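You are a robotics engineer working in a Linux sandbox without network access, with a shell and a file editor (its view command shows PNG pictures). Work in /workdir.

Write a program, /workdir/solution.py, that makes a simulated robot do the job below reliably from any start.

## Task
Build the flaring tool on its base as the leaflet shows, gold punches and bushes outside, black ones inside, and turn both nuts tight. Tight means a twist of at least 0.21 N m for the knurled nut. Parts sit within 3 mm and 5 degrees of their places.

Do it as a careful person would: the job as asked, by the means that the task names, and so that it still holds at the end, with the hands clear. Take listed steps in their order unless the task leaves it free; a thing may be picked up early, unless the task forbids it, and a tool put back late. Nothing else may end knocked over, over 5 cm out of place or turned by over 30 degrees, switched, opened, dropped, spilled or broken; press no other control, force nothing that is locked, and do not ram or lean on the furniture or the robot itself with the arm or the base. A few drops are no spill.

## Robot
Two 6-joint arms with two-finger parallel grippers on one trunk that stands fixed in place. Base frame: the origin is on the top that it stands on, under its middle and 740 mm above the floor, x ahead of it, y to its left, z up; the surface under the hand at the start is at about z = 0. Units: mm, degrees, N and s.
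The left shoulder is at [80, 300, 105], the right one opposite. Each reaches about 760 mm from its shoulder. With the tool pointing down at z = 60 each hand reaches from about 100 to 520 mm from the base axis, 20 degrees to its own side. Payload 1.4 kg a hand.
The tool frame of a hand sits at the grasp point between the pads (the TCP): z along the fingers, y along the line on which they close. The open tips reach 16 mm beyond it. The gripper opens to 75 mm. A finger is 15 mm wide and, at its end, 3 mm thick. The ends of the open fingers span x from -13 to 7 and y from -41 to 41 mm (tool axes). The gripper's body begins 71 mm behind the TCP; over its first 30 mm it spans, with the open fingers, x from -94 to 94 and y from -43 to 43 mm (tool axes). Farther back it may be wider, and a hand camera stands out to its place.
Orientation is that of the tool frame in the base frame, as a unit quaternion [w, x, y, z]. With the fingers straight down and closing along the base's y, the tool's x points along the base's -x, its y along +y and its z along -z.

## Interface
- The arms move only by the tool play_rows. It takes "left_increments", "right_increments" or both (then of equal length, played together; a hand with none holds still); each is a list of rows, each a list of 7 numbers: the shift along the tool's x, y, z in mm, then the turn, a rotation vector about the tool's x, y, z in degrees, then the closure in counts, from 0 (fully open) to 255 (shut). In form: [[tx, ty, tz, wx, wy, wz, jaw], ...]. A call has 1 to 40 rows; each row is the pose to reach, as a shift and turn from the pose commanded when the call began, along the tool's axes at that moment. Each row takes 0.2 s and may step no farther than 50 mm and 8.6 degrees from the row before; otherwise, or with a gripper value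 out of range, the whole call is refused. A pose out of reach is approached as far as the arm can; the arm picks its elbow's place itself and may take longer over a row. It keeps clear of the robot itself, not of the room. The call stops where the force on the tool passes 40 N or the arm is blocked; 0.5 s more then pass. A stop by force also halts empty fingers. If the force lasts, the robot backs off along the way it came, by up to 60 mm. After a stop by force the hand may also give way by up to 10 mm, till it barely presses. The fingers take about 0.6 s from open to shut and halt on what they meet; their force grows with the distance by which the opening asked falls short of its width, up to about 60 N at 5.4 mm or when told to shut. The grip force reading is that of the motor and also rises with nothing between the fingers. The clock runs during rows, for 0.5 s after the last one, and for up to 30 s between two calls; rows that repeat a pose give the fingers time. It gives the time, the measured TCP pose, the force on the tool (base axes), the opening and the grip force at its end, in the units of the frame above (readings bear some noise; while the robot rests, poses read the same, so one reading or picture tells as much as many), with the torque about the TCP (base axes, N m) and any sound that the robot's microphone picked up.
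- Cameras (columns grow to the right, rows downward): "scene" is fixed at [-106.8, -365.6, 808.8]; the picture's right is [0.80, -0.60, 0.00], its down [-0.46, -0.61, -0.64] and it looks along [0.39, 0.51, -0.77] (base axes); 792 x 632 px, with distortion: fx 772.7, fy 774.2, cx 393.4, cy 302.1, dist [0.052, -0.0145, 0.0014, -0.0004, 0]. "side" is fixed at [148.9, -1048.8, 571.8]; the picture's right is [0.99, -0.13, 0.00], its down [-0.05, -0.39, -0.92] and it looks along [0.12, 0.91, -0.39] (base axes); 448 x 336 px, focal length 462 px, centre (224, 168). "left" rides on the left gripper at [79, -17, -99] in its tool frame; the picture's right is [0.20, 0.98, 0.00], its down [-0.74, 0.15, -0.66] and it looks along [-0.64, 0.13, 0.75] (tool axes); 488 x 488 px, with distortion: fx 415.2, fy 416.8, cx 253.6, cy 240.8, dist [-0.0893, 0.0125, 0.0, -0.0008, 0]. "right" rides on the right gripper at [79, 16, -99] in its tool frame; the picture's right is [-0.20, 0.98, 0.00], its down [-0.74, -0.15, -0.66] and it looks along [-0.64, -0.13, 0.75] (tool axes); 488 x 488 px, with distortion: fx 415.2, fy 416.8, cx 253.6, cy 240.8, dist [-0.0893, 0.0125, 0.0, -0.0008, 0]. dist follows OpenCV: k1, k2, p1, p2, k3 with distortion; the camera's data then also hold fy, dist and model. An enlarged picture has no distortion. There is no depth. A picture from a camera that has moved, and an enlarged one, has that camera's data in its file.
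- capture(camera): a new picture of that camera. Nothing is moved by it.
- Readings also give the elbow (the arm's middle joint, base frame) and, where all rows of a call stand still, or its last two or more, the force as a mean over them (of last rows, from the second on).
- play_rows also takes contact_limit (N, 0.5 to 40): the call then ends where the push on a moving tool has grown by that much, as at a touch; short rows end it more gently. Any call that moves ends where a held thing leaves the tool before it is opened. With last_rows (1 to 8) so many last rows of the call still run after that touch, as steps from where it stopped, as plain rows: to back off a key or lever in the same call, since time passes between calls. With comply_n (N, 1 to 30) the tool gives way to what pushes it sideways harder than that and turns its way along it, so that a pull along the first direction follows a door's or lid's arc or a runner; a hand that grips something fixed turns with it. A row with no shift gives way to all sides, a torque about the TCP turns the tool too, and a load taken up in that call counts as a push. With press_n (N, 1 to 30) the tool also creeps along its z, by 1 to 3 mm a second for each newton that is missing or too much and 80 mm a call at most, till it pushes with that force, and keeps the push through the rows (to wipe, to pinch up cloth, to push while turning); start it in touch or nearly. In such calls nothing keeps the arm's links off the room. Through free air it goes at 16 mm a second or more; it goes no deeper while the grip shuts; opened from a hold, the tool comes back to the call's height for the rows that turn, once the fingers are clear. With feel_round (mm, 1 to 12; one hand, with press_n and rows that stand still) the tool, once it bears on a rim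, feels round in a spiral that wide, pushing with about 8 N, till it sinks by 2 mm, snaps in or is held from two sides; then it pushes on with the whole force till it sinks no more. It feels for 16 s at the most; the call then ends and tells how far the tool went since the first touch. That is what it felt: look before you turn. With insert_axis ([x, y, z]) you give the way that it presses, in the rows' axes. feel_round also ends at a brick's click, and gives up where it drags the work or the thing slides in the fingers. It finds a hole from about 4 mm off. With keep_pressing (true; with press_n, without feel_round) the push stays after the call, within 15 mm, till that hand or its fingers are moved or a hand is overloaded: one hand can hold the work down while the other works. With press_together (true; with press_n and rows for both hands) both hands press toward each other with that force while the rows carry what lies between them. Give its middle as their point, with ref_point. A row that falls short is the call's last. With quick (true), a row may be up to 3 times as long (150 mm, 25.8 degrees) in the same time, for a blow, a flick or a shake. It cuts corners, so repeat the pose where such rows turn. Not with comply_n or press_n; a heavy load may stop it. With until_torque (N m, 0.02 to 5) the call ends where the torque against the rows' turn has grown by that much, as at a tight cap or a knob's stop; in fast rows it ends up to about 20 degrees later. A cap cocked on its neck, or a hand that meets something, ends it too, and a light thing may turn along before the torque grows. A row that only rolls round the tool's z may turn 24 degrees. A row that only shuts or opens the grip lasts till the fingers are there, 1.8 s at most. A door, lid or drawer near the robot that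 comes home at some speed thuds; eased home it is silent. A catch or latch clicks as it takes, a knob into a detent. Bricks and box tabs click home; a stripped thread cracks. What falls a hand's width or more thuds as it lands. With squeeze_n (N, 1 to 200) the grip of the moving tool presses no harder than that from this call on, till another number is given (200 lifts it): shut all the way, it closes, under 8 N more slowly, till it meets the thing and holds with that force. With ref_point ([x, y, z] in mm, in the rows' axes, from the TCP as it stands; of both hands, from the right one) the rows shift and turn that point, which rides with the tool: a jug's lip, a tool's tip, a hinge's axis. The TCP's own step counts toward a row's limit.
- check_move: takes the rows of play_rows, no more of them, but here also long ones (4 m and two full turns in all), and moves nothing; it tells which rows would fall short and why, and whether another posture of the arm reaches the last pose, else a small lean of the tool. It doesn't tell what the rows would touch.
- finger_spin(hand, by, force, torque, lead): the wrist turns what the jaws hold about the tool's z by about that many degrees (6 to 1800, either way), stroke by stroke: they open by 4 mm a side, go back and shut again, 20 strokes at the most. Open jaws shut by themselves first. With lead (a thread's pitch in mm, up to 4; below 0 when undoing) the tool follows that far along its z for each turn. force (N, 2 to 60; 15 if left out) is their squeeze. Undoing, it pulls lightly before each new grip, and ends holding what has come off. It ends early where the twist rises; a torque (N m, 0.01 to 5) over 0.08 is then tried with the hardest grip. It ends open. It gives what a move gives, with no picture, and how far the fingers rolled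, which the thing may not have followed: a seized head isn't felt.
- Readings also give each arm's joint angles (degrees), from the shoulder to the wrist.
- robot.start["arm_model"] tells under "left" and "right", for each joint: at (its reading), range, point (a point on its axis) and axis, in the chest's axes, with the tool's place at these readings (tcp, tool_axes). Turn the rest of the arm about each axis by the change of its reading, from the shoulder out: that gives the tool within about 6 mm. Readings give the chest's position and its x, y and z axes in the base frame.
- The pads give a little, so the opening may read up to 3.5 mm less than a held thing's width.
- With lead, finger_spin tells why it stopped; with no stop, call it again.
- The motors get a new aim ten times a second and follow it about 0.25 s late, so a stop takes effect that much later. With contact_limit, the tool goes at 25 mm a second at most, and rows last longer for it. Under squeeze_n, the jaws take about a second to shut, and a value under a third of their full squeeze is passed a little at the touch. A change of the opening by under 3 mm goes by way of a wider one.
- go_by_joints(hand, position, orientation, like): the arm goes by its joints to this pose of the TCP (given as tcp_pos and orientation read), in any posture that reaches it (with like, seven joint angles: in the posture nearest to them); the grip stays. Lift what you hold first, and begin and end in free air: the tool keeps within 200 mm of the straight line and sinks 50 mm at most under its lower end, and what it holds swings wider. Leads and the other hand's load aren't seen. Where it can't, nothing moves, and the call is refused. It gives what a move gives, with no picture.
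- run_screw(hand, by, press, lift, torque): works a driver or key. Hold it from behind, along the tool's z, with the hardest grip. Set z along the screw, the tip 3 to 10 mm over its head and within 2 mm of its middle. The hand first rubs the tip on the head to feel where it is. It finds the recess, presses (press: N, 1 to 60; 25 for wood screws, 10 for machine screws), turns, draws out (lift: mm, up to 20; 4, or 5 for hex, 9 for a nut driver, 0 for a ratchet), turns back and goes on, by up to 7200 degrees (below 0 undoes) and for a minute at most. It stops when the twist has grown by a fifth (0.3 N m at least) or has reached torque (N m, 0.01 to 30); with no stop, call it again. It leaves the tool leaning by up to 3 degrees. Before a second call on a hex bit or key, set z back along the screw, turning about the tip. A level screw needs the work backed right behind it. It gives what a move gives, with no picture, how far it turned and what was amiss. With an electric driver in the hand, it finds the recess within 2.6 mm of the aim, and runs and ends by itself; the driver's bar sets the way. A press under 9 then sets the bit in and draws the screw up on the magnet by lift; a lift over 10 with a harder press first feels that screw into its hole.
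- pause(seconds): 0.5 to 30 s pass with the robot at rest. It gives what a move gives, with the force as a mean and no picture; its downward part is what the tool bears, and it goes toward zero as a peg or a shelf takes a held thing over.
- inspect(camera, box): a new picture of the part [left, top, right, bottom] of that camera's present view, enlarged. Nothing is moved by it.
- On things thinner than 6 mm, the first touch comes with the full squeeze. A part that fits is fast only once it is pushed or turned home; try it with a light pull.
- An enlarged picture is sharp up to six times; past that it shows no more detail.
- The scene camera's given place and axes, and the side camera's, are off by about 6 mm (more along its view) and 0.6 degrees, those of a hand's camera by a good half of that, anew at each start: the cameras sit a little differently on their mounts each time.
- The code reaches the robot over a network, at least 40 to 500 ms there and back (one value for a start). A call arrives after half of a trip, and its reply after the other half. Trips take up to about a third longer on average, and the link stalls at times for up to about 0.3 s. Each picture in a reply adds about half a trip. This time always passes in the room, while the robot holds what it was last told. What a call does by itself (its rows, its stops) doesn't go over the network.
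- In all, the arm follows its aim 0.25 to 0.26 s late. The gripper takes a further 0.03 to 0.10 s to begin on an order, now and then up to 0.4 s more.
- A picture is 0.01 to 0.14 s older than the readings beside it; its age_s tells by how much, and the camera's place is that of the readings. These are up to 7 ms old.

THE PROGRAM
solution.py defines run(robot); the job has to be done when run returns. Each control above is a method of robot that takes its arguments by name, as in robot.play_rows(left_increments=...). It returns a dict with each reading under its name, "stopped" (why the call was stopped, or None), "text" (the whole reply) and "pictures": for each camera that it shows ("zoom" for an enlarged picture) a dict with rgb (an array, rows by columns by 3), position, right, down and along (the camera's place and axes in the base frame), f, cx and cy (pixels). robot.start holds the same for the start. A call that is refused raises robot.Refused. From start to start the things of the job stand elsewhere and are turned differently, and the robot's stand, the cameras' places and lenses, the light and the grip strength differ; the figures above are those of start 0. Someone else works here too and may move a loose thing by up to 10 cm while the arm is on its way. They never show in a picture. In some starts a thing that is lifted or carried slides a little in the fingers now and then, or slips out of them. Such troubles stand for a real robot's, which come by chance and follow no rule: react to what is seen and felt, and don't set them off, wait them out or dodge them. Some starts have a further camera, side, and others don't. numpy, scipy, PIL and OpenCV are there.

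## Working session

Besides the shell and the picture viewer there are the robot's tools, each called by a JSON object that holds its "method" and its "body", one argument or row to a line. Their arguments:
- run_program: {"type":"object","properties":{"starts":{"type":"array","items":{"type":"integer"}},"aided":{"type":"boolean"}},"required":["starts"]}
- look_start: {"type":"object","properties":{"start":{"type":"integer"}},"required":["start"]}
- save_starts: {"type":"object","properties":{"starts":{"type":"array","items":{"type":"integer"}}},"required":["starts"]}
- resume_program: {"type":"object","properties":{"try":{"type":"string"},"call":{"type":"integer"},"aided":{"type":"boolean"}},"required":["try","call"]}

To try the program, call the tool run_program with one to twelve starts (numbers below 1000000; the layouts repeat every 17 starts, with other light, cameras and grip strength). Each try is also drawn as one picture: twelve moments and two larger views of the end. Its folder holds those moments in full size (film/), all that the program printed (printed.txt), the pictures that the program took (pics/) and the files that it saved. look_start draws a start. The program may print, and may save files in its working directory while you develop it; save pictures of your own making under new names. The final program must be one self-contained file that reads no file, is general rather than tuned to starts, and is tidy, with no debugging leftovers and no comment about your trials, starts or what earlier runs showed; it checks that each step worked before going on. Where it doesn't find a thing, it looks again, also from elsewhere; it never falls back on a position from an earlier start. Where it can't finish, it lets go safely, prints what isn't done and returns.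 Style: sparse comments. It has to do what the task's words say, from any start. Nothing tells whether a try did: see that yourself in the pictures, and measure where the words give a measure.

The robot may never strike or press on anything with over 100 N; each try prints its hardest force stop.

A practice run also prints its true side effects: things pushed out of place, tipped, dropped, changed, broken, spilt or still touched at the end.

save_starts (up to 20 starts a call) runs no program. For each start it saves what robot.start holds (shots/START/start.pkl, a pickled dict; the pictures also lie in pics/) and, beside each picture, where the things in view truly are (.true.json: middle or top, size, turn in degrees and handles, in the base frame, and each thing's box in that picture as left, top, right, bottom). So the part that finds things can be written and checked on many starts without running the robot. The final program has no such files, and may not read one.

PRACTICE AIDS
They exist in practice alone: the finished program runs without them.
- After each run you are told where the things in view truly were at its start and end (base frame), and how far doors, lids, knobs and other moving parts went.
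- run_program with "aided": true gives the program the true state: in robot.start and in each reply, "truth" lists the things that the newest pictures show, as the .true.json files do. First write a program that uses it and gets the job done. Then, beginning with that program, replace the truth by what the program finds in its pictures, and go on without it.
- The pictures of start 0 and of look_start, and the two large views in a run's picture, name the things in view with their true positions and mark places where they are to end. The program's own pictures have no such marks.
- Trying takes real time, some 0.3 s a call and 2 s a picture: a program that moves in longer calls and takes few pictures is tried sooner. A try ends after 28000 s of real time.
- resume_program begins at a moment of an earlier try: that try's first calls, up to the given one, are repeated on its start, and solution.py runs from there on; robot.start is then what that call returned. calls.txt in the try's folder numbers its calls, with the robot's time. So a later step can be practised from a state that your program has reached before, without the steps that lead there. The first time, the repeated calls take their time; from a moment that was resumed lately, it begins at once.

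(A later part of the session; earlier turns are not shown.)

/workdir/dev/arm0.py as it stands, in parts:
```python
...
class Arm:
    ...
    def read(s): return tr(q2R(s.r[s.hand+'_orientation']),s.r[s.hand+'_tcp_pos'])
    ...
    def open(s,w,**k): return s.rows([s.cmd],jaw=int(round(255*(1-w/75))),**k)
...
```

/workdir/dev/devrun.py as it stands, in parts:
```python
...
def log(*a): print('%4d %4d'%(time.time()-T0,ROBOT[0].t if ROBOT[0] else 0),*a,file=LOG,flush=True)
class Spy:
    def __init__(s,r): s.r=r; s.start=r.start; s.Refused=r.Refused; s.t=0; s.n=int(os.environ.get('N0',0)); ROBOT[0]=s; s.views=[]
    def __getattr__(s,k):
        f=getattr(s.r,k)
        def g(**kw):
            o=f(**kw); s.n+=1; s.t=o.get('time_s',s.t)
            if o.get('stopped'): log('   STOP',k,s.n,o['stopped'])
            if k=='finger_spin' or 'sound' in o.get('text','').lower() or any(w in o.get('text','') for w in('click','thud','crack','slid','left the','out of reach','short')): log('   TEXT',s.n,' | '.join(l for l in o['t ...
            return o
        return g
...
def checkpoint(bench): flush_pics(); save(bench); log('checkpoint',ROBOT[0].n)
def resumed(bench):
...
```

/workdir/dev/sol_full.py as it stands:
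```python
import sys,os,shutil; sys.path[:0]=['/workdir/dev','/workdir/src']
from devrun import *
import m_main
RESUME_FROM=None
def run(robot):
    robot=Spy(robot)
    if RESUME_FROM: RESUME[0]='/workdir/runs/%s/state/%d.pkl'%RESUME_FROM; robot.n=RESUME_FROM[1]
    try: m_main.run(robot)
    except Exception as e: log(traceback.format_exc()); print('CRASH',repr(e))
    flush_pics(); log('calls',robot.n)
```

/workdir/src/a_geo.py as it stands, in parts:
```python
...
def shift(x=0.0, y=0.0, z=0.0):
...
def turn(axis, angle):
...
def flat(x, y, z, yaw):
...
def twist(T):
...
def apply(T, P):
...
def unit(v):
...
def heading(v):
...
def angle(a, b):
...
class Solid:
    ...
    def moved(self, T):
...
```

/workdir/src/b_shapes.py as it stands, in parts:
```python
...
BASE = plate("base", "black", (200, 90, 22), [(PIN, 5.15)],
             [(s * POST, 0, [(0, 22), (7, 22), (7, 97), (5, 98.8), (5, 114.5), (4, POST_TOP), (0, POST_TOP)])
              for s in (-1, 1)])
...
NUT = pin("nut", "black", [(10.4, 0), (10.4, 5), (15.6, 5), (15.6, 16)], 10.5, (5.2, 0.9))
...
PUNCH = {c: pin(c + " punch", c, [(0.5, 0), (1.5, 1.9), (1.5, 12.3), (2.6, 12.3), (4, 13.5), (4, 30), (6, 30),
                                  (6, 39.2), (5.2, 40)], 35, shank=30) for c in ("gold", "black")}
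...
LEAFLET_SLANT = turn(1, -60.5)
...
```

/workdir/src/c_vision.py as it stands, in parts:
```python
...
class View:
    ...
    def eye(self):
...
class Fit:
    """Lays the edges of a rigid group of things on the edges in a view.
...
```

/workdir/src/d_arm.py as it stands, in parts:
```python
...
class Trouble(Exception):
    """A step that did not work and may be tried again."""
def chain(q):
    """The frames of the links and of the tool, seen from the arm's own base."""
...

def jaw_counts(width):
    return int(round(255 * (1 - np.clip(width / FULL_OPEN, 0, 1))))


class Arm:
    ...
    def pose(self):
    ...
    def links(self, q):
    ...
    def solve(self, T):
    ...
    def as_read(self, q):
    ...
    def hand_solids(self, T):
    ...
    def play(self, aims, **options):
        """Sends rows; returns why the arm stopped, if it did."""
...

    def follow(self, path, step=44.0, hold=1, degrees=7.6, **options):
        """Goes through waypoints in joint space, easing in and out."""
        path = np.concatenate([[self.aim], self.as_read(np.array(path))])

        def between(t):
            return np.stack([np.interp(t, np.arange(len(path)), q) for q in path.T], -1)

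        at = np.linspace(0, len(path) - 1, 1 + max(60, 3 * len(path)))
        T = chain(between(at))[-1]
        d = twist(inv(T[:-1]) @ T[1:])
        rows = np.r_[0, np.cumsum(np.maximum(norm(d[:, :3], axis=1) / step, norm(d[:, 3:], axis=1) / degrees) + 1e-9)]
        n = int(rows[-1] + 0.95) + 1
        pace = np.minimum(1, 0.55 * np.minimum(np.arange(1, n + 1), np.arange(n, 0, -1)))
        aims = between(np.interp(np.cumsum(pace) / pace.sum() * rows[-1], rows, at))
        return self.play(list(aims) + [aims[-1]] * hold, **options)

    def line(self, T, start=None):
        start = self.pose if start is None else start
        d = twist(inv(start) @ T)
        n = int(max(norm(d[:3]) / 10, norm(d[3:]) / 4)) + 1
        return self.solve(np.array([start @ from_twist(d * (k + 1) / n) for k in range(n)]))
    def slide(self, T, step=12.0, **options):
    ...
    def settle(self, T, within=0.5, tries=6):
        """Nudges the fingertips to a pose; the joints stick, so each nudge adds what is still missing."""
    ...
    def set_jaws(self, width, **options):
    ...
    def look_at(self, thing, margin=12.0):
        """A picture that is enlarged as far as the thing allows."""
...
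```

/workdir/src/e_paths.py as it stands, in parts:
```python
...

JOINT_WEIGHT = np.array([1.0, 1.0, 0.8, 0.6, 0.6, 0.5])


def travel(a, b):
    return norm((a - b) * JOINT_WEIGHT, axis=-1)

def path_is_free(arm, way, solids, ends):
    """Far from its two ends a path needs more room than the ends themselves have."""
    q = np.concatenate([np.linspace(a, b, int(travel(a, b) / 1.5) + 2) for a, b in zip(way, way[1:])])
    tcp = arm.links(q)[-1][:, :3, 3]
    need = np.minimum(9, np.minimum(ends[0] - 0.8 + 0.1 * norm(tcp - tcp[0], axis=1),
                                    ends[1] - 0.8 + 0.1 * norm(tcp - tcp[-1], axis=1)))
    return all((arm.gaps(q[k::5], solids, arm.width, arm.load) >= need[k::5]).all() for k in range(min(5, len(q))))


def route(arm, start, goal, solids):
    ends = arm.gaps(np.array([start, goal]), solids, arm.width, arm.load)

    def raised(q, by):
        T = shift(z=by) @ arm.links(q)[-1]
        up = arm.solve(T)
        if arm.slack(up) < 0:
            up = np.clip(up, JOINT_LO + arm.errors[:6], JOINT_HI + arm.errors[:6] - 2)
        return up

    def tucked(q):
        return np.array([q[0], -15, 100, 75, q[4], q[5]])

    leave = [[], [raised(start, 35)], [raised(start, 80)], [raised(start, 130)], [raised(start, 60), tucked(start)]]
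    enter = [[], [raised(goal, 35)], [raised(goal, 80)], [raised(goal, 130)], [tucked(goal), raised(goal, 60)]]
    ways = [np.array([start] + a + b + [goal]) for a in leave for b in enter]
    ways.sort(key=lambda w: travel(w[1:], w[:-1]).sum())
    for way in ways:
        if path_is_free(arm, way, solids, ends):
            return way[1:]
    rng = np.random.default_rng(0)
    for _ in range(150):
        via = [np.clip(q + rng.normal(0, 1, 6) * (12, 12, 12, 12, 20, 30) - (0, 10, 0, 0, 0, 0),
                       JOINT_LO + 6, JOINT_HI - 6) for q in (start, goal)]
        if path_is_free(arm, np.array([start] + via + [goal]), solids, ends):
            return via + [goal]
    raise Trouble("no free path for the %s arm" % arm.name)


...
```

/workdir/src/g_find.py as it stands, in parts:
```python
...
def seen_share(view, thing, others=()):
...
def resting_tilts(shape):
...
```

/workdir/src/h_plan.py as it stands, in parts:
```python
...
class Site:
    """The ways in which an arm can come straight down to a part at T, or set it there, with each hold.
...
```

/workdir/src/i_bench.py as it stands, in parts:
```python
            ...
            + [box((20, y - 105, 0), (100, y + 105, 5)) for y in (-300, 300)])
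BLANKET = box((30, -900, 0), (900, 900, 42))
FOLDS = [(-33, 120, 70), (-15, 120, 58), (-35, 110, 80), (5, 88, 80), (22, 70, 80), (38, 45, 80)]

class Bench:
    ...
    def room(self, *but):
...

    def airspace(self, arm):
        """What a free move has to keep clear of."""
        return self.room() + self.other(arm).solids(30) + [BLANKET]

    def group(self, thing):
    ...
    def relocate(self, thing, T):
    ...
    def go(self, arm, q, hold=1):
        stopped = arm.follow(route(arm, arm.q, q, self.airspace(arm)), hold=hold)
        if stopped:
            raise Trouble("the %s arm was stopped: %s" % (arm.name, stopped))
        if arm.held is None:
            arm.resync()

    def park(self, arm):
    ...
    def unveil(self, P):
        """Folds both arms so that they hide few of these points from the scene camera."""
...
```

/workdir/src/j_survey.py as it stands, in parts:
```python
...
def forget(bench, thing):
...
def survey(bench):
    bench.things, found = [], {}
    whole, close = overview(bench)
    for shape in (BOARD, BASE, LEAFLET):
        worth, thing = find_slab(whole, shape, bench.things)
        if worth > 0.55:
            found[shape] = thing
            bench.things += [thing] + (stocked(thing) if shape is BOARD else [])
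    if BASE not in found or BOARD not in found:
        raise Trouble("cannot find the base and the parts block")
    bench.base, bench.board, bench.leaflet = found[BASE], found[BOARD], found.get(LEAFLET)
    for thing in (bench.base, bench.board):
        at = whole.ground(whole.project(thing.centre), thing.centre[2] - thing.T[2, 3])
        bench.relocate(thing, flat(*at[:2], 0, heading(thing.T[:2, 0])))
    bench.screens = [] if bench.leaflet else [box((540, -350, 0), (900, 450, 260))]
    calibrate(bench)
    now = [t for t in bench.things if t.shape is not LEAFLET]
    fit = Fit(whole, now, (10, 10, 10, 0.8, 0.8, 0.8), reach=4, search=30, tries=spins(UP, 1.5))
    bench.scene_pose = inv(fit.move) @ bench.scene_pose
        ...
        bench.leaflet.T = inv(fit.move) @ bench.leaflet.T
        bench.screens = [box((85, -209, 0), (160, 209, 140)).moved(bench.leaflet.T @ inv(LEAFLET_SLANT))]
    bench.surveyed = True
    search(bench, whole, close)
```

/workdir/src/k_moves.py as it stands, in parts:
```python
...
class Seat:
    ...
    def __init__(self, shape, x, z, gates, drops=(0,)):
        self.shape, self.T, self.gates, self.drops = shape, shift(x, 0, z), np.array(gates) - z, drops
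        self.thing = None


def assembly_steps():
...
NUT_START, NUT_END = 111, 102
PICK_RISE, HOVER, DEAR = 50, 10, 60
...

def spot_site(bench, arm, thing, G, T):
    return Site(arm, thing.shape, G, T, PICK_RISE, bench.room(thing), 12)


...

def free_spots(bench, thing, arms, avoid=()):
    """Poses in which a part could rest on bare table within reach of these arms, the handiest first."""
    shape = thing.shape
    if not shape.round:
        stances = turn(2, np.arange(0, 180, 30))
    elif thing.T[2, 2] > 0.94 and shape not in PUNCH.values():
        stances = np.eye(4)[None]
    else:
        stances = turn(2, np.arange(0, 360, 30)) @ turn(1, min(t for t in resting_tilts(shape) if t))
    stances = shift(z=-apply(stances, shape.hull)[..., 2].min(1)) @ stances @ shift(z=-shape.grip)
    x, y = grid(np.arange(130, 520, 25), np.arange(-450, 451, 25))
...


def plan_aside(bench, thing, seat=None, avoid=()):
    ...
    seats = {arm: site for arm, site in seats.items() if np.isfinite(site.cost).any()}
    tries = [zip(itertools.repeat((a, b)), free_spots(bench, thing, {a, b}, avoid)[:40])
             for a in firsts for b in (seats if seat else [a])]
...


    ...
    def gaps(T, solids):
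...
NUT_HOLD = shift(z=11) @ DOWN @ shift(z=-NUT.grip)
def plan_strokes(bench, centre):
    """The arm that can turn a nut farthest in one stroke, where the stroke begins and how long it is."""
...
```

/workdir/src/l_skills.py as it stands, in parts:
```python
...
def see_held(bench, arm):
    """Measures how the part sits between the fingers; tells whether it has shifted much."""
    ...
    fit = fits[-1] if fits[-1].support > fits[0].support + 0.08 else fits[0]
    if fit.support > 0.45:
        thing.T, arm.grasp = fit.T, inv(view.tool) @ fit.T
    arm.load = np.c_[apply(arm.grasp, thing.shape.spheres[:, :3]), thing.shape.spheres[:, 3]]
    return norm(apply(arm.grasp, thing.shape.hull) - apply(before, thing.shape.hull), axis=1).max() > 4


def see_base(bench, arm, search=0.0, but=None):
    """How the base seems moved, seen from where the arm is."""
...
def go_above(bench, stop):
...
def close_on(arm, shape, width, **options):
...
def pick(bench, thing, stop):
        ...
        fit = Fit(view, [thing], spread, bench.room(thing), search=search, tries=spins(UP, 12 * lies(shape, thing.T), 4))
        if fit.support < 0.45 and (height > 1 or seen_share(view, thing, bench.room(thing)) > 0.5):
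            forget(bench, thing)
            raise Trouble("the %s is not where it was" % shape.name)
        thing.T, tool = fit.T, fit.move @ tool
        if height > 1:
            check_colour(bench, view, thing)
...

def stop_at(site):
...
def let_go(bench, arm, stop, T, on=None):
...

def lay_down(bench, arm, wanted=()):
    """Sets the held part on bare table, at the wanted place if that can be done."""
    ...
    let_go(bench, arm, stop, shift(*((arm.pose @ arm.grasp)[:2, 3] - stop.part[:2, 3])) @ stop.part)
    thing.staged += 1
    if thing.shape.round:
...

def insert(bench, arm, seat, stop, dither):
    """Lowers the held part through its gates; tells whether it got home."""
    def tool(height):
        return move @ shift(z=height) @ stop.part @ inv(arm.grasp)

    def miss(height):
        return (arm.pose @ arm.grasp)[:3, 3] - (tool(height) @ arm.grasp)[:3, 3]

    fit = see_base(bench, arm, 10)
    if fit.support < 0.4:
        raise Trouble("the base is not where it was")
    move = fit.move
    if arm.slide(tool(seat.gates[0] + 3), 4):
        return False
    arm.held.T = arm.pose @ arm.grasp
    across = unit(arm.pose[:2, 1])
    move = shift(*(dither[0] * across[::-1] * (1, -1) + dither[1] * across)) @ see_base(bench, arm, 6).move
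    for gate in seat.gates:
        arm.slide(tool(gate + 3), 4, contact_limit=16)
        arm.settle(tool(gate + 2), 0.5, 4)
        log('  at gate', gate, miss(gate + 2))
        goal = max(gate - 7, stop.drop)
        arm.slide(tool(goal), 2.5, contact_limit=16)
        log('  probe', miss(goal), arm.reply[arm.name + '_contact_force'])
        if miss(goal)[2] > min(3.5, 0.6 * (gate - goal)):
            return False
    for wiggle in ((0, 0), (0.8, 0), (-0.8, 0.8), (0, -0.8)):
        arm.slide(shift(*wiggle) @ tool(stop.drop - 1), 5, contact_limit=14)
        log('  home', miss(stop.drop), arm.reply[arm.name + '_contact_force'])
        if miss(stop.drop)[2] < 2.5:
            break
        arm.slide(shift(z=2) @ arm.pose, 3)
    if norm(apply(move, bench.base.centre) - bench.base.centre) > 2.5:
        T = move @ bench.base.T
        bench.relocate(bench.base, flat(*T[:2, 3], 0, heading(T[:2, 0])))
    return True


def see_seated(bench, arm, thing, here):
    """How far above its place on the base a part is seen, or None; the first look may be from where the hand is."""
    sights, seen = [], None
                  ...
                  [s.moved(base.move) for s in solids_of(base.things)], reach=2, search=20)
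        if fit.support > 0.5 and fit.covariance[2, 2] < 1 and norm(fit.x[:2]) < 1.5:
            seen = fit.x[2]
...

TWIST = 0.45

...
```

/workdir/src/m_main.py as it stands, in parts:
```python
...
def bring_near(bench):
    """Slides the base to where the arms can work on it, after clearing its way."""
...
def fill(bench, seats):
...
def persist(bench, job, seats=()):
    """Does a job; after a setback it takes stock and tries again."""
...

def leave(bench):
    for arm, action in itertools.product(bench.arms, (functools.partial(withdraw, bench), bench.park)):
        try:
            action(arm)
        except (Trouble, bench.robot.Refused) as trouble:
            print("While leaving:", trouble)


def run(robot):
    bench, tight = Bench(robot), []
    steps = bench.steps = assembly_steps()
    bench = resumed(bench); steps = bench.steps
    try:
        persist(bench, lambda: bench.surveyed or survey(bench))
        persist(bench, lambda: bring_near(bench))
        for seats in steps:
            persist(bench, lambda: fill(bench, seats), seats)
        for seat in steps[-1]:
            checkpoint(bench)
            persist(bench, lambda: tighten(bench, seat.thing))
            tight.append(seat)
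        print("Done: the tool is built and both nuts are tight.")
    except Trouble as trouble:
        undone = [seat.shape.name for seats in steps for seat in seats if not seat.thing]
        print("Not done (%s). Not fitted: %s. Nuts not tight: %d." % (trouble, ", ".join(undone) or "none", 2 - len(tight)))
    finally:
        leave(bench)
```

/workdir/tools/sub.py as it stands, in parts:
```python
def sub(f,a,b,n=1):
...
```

```bash
cd /workdir; cp -r src old/src_029; cp dev/sol_full.py solution.py; PYTHONPATH=tools python3 - <<'E'
from sub import sub
# ---- arm: pacing, creeping
sub('src/d_arm.py','''    def follow(self, path, step=44.0, hold=1, degrees=7.6, **options):
        """Goes through waypoints in joint space, easing in and out."""
        path = np.concatenate([[self.aim], self.as_read(np.array(path))])

        def between(t):
            return np.stack([np.interp(t, np.arange(len(path)), q) for q in path.T], -1)

        at = np.linspace(0, len(path) - 1, 1 + max(60, 3 * len(path)))
        T = chain(between(at))[-1]
        d = twist(inv(T[:-1]) @ T[1:])
        rows = np.r_[0, np.cumsum(np.maximum(norm(d[:, :3], axis=1) / step, norm(d[:, 3:], axis=1) / degrees) + 1e-9)]
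        n = int(rows[-1] + 0.95) + 1
        pace = np.minimum(1, 0.55 * np.minimum(np.arange(1, n + 1), np.arange(n, 0, -1)))
        aims = between(np.interp(np.cumsum(pace) / pace.sum() * rows[-1], rows, at))
        return self.play(list(aims) + [aims[-1]] * hold, **options)
''','''    def follow(self, path, step=44.0, hold=1, degrees=7.6, **options):
        aims = paced(np.concatenate([[self.aim], self.as_read(np.array(path))]), step, degrees)
        return self.play(aims + aims[-1:] * hold, **options)

    def cruise(self, way, solids, hold):
        """Goes from corner to corner of a route, the slower the nearer it passes something."""
        aims = [self.aim]
        for a, b in zip(way, way[1:]):
            speed = np.interp(self.gaps(np.linspace(a, b, 60), solids, self.width, self.load), (2, 11), (0.25, 1))
            aims += paced(np.array([aims[-1], self.as_read(b)]), 44 * speed, 7.6 * speed)
            aims += aims[-1:]
        return self.play(aims[1:] + aims[-1:] * (hold - 1))

    def creep(self, poses, trim, **options):
        """Steps through free air, adding to trim what the joints fall short by."""
        for goal in self.as_read(self.solve(poses)):
            if self.play([goal + trim], **options):
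                break
            trim[:] = np.clip(trim + 0.6 * np.clip(goal - self.read, -0.6, 0.6), -1.5, 1.5)
''')
sub('src/d_arm.py','''def jaw_counts(width):''','''def paced(path, step, degrees):
    """Rows through waypoints in joint space, easing in and out."""
    def between(t):
        return np.stack([np.interp(t, np.arange(len(path)), q) for q in path.T], -1)

    at = np.linspace(0, len(path) - 1, 1 + max(60, 3 * len(path)))
    T = chain(between(at))[-1]
    d = twist(inv(T[:-1]) @ T[1:])
    rows = np.r_[0, np.cumsum(np.maximum(norm(d[:, :3], axis=1) / step, norm(d[:, 3:], axis=1) / degrees) + 1e-9)]
    n = int(rows[-1] + 0.95) + 1
    pace = np.minimum(1, 0.55 * np.minimum(np.arange(1, n + 1), np.arange(n, 0, -1)))
    return list(between(np.interp(np.cumsum(pace) / pace.sum() * rows[-1], rows, at)))


def jaw_counts(width):''')
# ---- routes
sub('src/e_paths.py','''JOINT_WEIGHT = np.array([1.0, 1.0, 0.8, 0.6, 0.6, 0.5])
''','''JOINT_WEIGHT = np.array([1.0, 1.0, 0.8, 0.6, 0.6, 0.5])
# The layer over the table in which parts may lie that have not been seen.
BLANKET = box((30, -900, 0), (900, 900, 42))
''')
sub('src/e_paths.py','''def path_is_free(arm, way, solids, ends):
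    """Far from its two ends a path needs more room than the ends themselves have."""
    q = np.concatenate([np.linspace(a, b, int(travel(a, b) / 1.5) + 2) for a, b in zip(way, way[1:])])
    tcp = arm.links(q)[-1][:, :3, 3]
    need = np.minimum(9, np.minimum(ends[0] - 0.8 + 0.1 * norm(tcp - tcp[0], axis=1),
                                    ends[1] - 0.8 + 0.1 * norm(tcp - tcp[-1], axis=1)))
    return all((arm.gaps(q[k::5], solids, arm.width, arm.load) >= need[k::5]).all() for k in range(min(5, len(q))))


def route(arm, start, goal, solids):
    ends = arm.gaps(np.array([start, goal]), solids, arm.width, arm.load)
''','''def path_is_free(arm, way, zones):
    """Far from its two ends a path needs more room than the ends themselves have."""
    q = np.concatenate([np.linspace(a, b, int(travel(a, b) / 1.2) + 2) for a, b in zip(way, way[1:])])
    tcp = arm.links(q)[-1][:, :3, 3]
    growth = 0.12 * norm(tcp[:, None] - tcp[[0, -1]], axis=2) - 0.8
    return all((arm.gaps(q[k::5], solids, arm.width, arm.load) >= np.minimum((ends + growth[k::5]).min(1), 11)).all()
               for k in range(min(5, len(q))) for solids, ends in zones)


def route(arm, start, goal, obstacles):
    zones = [(solids, arm.gaps(np.array([start, goal]), solids, arm.width, arm.load)) for solids in (obstacles, [BLANKET])]
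''')
sub('src/e_paths.py','''        if path_is_free(arm, way, solids, ends):
            return way[1:]''','''        if path_is_free(arm, way, zones):
            return way''')
sub('src/e_paths.py','''        if path_is_free(arm, np.array([start] + via + [goal]), solids, ends):
            return via + [goal]''','''        if path_is_free(arm, [start] + via + [goal], zones):
            return [start] + via + [goal]''')
sub('src/i_bench.py','BLANKET = box((30, -900, 0), (900, 900, 42))\n','')
sub('src/i_bench.py','''    def airspace(self, arm):
        """What a free move has to keep clear of."""
        return self.room() + self.other(arm).solids(30) + [BLANKET]
''','''    def obstacles(self, arm):
        return self.room() + self.other(arm).solids(30)

    def airspace(self, arm):
        return self.obstacles(arm) + [BLANKET]
''')
sub('src/i_bench.py','''        stopped = arm.follow(route(arm, arm.q, q, self.airspace(arm)), hold=hold)
''','''        stopped = arm.cruise(route(arm, arm.q, q, self.obstacles(arm)), self.obstacles(arm), hold)
''')
sub('src/j_survey.py','''        bench.screens = [box((85, -209, 0), (160, 209, 140)).moved(bench.leaflet.T @ inv(LEAFLET_SLANT))]
''','''        bench.screens = [box((85, -213, 0), (160, 213, 140)).moved(bench.leaflet.T @ inv(LEAFLET_SLANT)),
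                         box((0, -215, -5), (303, 215, 4)).moved(bench.leaflet.T)]
''')
# ---- spots
sub('src/k_moves.py','''def spot_site(bench, arm, thing, G, T):
    return Site(arm, thing.shape, G, T, PICK_RISE, bench.room(thing), 12)
''','''def spot_site(bench, arm, thing, G, T, drops=(0,)):
    return Site(arm, thing.shape, G, T, PICK_RISE, bench.room(thing), 12, drops)
''')
sub('src/k_moves.py','''def free_spots(bench, thing, arms, avoid=()):
    """Poses in which a part could rest on bare table within reach of these arms, the handiest first."""
    shape = thing.shape
    if not shape.round:
        stances = turn(2, np.arange(0, 180, 30))
    elif thing.T[2, 2] > 0.94 and shape not in PUNCH.values():
        stances = np.eye(4)[None]
    else:
        stances = turn(2, np.arange(0, 360, 30)) @ turn(1, min(t for t in resting_tilts(shape) if t))
    stances = shift''','''def stable_tilts(thing):
    """How a part can be put on the table, the way nearest to its present one first."""
    tilts = [tilt for tilt in resting_tilts(thing.shape) if tilt < 180][:2] if thing.shape.round else [0]
    return tilts if thing.T[2, 2] > 0.94 else tilts[::-1]


def free_spots(bench, thing, tilt, arms, avoid=()):
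    """Poses for a part on bare table within reach of these arms, the handiest first."""
    shape = thing.shape
    stances = turn(2, np.arange(0, 360 if tilt else 1 if shape.round else 180, 30)) @ turn(1, tilt)
    stances = shift''')
sub('src/k_moves.py','free_spots(bench, thing, {a, b}, avoid)[:40])','free_spots(bench, thing, stable_tilts(thing)[0], {a, b}, avoid)[:40])')
sub('src/k_moves.py','        self.thing = None\n','        self.thing, self.tight = None, False\n')
# ---- skills
sub('src/l_skills.py','''        if fit.support < 0.45 and (height > 1 or seen_share(view, thing, bench.room(thing)) > 0.5):
            forget(bench, thing)
            raise Trouble("the %s is not where it was" % shape.name)
        thing.T, tool = fit.T, fit.move @ tool
''','''        if fit.support > 0.45:
            thing.T, tool = fit.T, fit.move @ tool
        elif height > 1:
            forget(bench, thing)
            raise Trouble("the %s is not where it was" % shape.name)
''')
s=open('src/l_skills.py').read()
a=s.index('def lay_down('); b=s.index('    thing.staged += 1')
s=s[:a]+'''def find_spot(bench, arm, wanted, avoid):
    """Where to put the held part; at worst it is set down as it is held, to settle by itself."""
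    thing = arm.held
    spots = (T for tilt in stable_tilts(thing) + [angle(arm.grasp[:3, 2], -UP)]
             for T in free_spots(bench, thing, tilt, [arm], avoid)[:100])
    for T in itertools.chain(wanted, spots):
        stop = stop_at(spot_site(bench, arm, thing, arm.grasp[None], T, (0, 4)))
        if stop:
            return stop
    raise Trouble("no place to lay down the %s" % thing.shape.name)


def lay_down(bench, arm, wanted=()):
    """Sets the held part on bare table, at the wanted place if that can be done."""
    thing, taken = arm.held, []
    for _ in range(4):
        stop = find_spot(bench, arm, () if taken else wanted, taken)
        go_above(bench, stop)
        see_held(bench, arm)
        tool = shift(z=stop.drop) @ stop.part @ inv(arm.grasp)
        if not arm.slide(shift(z=8) @ tool, 5, contact_limit=16):
            arm.slide(shift(z=-1.5) @ tool, 3, contact_limit=10)
        if arm.width < 2:
            raise Trouble("the %s has slipped out" % thing.shape.name)
        if arm.pose[2, 3] < tool[2, 3] + 6:
            break
        arm.slide(shift(z=stop.rise) @ tool, 10)
        taken.append(rod(stop.part[:3, 3], stop.part[:3, 3] + UP, 50))
    else:
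        raise Trouble("the %s meets something wherever it is put" % thing.shape.name)
    let_go(bench, arm, stop, shift(*((arm.pose @ arm.grasp)[:2, 3] - stop.part[:2, 3])) @ stop.part)
'''+s[b:]
a=s.index('def insert('); b=s.index('def see_seated(')
s=s[:a]+'''def insert(bench, arm, seat, stop, dither):
    """Lowers the held part through its gates, with a fresh look at the base before each; tells whether it got home."""
    def tool(level):
        return aside @ move @ shift(z=level) @ stop.part @ inv(arm.grasp)

    def height():
        return (arm.pose @ arm.grasp)[2, 3] - (move @ stop.part)[2, 3]

    def look(search):
        arm.held.T = arm.pose @ arm.grasp
        fit = see_base(bench, arm, search)
        if fit.support < 0.4:
            raise Trouble("the base is not where it was")
        return fit.move

    def push(goal, enough):
        """Presses down; if the part sticks, stirs it round under that pressure."""
        for radius in (0, 1.3, 2.6):
            a = np.radians(np.arange(0, 451, 45))
            r = radius * np.minimum(1, np.minimum(a, a[::-1]))
            poses = shift(r * np.cos(a), r * np.sin(a)) @ tool(goal) if radius else tool(
                np.linspace(height(), goal, int(abs(height() - goal) / 3) + 2)[1:])
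            arm.play(list(arm.as_read(arm.solve(poses)) + trim), contact_limit=16)
            log('  push', radius, round(goal, 1), round(height(), 1), (arm.pose - tool(goal))[:2, 3], arm.reply[arm.name + '_contact_force'])
            if height() < enough:
                return True
        return False

    trim, across = np.zeros(6), unit(arm.pose[:2, 1])
    aside, move = shift(*(dither[0] * across[::-1] * (1, -1) + dither[1] * across)), look(10)
    for gate in seat.gates:
        arm.creep(tool(gate + np.array([7, 4.5])[gate + np.array([7, 4.5]) < max(height(), gate + 5)]), trim, contact_limit=16)
        move = look(6)
        arm.creep(tool(gate + np.array([3, 2, 1])), trim, contact_limit=16)
        log('  at gate', gate, round(height() - gate, 1), (arm.pose - tool(gate))[:2, 3], trim)
        if not push(max(gate - 9, stop.drop - 1.5), max(gate - 4.5, stop.drop + 2)):
            return False
    push(stop.drop - 1.5, stop.drop + 2)
    if norm(apply(move, bench.base.centre) - bench.base.centre) > 2.5:
        T = move @ bench.base.T
        bench.relocate(bench.base, flat(*T[:2, 3], 0, heading(T[:2, 0])))
    return True


'''+s[b:]
s=s.replace("if fit.support > 0.5 and fit.covariance[2, 2] < 1 and norm(fit.x[:2]) < 1.5:","if fit.support > 0.5 and fit.covariance[2, 2] < 1 and norm(fit.x[:2]) < 1.5 and fit.x[2] > -3.5:")
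a=s.index('TWIST = 0.45')
s=s[:a]+'''TWIST, LEAD = 0.45, 1.5


def see_nut(bench, arm, seat, search):
    nut = seat.thing
    view = arm.look_at(nut, search + 6)
    view.mask[:] = 0
    fit = Fit(view, [nut], (search / 3, search / 3, 2, 0.3, 0.3, 0.1), arm.hand_solids(view.tool) + bench.room(nut),
              search=search)
    if fit.support < 0.4:
        seat.thing = None
        forget(bench, nut)
        raise Trouble("the nut is not where it was")
    nut.T = shift(*fit.T[:3, 3])
    return nut.T[2, 3]


def turn_nut(bench, seat, floor):
    """Turns a nut down to a height, or until two strokes running end against its twist; gives the angle turned."""
    def grip(a=0.0):
        return shift(*nut.T[:2, 3], nut.T[2, 3] - 0.5) @ turn(2, yaw - a) @ inv(NUT_HOLD)

    def arc(start, end, lead):
        return arm.solve(np.array([shift(z=-lead * a / 360) @ grip(a)
                                   for a in np.linspace(start, end, int(abs(end - start) / 4) + 2)[1:]]))

    nut, seat.tight = seat.thing, False
    arm, yaw, span = plan_strokes(bench, nut.centre)
    if span < 30:
        raise Trouble("no arm can turn this nut")
    bench.park(bench.other(arm))
    arm.jaw, stops, total, history = jaw_counts(NUT.width + 12), 0, 0, []
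    bench.go(arm, arm.solve(shift(z=18) @ grip()), hold=3)
    while not seat.tight:
        z = see_nut(bench, arm, seat, 6 if history else 14)
        low = z < NUT_END + 2
        stalled = stops > 4 or any(total - then > 700 and above - z < 1.2 for then, above in history)
        history.append((total, z))
        if z < floor + 0.25 or (stalled and low):
            seat.tight = stalled
            break
        if stalled:
            if z > NUT_START - 1.5:
                seat.thing = nut.on = None
            raise Trouble("the nut does not run down")
        arm.slide(grip(), 4)
        arm.settle(grip(), 1.0, 2)
        close_on(arm, NUT, NUT.width + 12)
        stopped = arm.follow(arc(0, min(span, (z - floor) * 360 / LEAD + 20), LEAD), hold=0,
                             degrees=2.5 if stops else 4 if low else 7.6, until_torque=TWIST)
        turned = (yaw - heading((arm.pose @ NUT_HOLD)[:2, 0]) + 30) % 360 - 30
        log('  stroke', nut.T[:3, 3], round(turned), stopped and stopped[:60])
        stops = stops + 1 if stopped and turned < 40 else int(bool(stopped))
        total, seat.tight = total + turned, low and stops > 1
        arm.set_jaws(NUT.width + 12)
        arm.follow(arc(turned, 0, 0), hold=2)
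    arm.slide(shift(z=25) @ grip(), 8)
    return total


def tighten(bench, seats):
    """The backing plate rocks on the punches, so the nuts go down in turns until neither turns any more."""
    for seat, other in [seats, seats[::-1]] * 7:
        checkpoint(bench)
        floor = -np.inf if other.tight else min(other.thing.T[2, 3] - 1.2, NUT_END + 1)
        if turn_nut(bench, seat, floor) > 90:
            other.tight = False
        log('  nuts', [(round(s.thing.T[2, 3], 1), s.tight) for s in seats])
        if seat.tight and other.tight:
            return
    raise Trouble("the nuts do not get tight")
'''
open('src/l_skills.py','w').write(s)
s=open('src/m_main.py').read()
a=s.index('def leave(')
s=s[:a]+'''def leave(bench):
    """Empties the hands and folds the arms away from the tool."""
    actions = [functools.partial(action, arm) for arm in bench.arms for action in (functools.partial(withdraw, bench), bench.park)]
    if bench.base:
        actions.append(lambda: bench.unveil(apply(bench.base.T, BASE.hull)))
    for action in actions:
        try:
            action()
        except (Trouble, bench.robot.Refused) as trouble:
            print("While leaving:", trouble)


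def run(robot):
    bench, steps = Bench(robot), assembly_steps()
    bench.steps = steps; bench = resumed(bench); steps = bench.steps
    nuts = steps[-1]

    def finish():
        fill(bench, nuts)
        tighten(bench, nuts)

    try:
        persist(bench, lambda: bench.surveyed or survey(bench))
        persist(bench, lambda: bring_near(bench))
        for seats in steps[:-1]:
            persist(bench, lambda: fill(bench, seats), seats)
        persist(bench, finish, nuts)
        print("Done: the tool is built and both nuts are tight.")
    except Trouble as trouble:
        undone = [seat.shape.name for seats in steps for seat in seats if not seat.thing]
        print("Not done (%s). Not fitted: %s. Nuts not tight: %d."
              % (trouble, ", ".join(undone) or "none", sum(not seat.tight for seat in nuts)))
    finally:
        leave(bench)
'''
open('src/m_main.py','w').write(s)
sub('dev/devrun.py',"            o=f(**kw); s.n+=1;","            if time.time()-T0>CAP[0]: raise TimeoutError('dev cap')\n            o=f(**kw); s.n+=1;")
sub('dev/devrun.py',"class Spy:","CAP=[4200]\nclass Spy:")
E
grep -n "follow(\|route(\|airspace\|free_spots" src/*.py dev/t_*.py dev/mock.py; cat dev/mock.py dev/t_mock.py
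```

```text
src/d_arm.py:242:    def follow(self, path, step=44.0, hold=1, degrees=7.6, **options):
src/d_arm.py:269:        return self.follow(self.line(T), step, 0, **options)
src/e_paths.py:24:def route(arm, start, goal, obstacles):
src/i_bench.py:34:    def airspace(self, arm):
src/i_bench.py:49:        stopped = arm.cruise(route(arm, arm.q, q, self.obstacles(arm)), self.obstacles(arm), hold)
src/i_bench.py:125:        k = first_free(arm, q, cost, self.airspace(arm), FULL_OPEN)
src/j_survey.py:19:                k = first_free(arm, q, cost, bench.airspace(arm), FULL_OPEN)
src/k_moves.py:67:def free_spots(bench, thing, tilt, arms, avoid=()):
src/k_moves.py:95:    tries = [zip(itertools.repeat((a, b)), free_spots(bench, thing, stable_tilts(thing)[0], {a, b}, avoid)[:40])
src/l_skills.py:109:             for T in free_spots(bench, thing, tilt, [arm], avoid)[:100])
src/l_skills.py:299:        stopped = arm.follow(arc(0, min(span, (z - floor) * 360 / LEAD + 20), LEAD), hold=0,
src/l_skills.py:306:        arm.follow(arc(turned, 0, 0), hold=2)
src/m_main.py:18:    clear = arm.gaps(arm.solve(ups), bench.airspace(arm), arm.width, arm.load) > 8
from truth import *
import copy
class Mock:
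    class Refused(Exception): pass
    def __init__(s,n):
        s.start=pickle.load(open(f'/workdir/shots/{n%17}/start.pkl','rb')); s.r={k:v for k,v in s.start.items() if k!='pictures'}
        s.arms={h:Arm(s,h) for h in ('left','right')}; s.T={h:a.pose for h,a in s.arms.items()}; s.calls=0; s.r['text']=''; s.r['stopped']=None
    def play_rows(s,left_increments=None,right_increments=None,**k):
        s.r=dict(s.r); s.calls+=1
        for h,rows in (('left',left_increments),('right',right_increments)):
            if rows:
                assert len(rows)<=40
                T=[np.eye(4)]+[from_twist(r[:6]) for r in rows]
                for a,b in zip(T,T[1:]):
                    d=twist(inv(a)@b); assert norm(d[:3])<50 and norm(d[3:])<8.6,d
                s.T[h]=s.T[h]@T[-1]; x,y,z,w=Rotation.from_matrix(s.T[h][:3,:3]).as_quat()
                s.r[h+'_tcp_pos']=list(s.T[h][:3,3]); s.r[h+'_orientation']=[w,x,y,z]; s.r[h+'_width']=75*(1-rows[-1][6]/255)
                s.r['time_s']+=0.2*len(rows)+0.7
        return s.r
    def capture(s,camera):
        p=dict(s.start['pictures'][camera])
        if camera in s.T:
            C=s.T[camera]@s.arms[camera].given_mount; p.update(right=C[:3,0],down=C[:3,1],along=C[:3,2],position=C[:3,3])
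        return {'pictures':{camera:p}}
    def inspect(s,camera,box): return {'pictures':{'zoom':s.capture(camera)['pictures'][camera]}}
import sys,os; sys.path[:0]=['/workdir/dev','/workdir/src']
os.makedirs('/tmp/w',exist_ok=True); os.chdir('/tmp/w')
import devrun, m_main
```

```bash
cd /workdir; ls; wc -l src/*.py; cat solution.py
```

```text
benches
dev
old
pics
runs
shots
solution.py
src
start0
tools
viz
   145 src/a_geo.py
   135 src/b_shapes.py
   217 src/c_vision.py
   318 src/d_arm.py
    72 src/e_paths.py
    86 src/f_calib.py
   223 src/g_find.py
    89 src/h_plan.py
   132 src/i_bench.py
   200 src/j_survey.py
   200 src/k_moves.py
   321 src/l_skills.py
   155 src/m_main.py
  2293 total
import sys,os,shutil; sys.path[:0]=['/workdir/dev','/workdir/src']
from devrun import *
import m_main
RESUME_FROM=None
def run(robot):
    robot=Spy(robot)
    if RESUME_FROM: RESUME[0]='/workdir/runs/%s/state/%d.pkl'%RESUME_FROM; robot.n=RESUME_FROM[1]
    try: m_main.run(robot)
    except Exception as e: log(traceback.format_exc()); print('CRASH',repr(e))
    flush_pics(); log('calls',robot.n)
```

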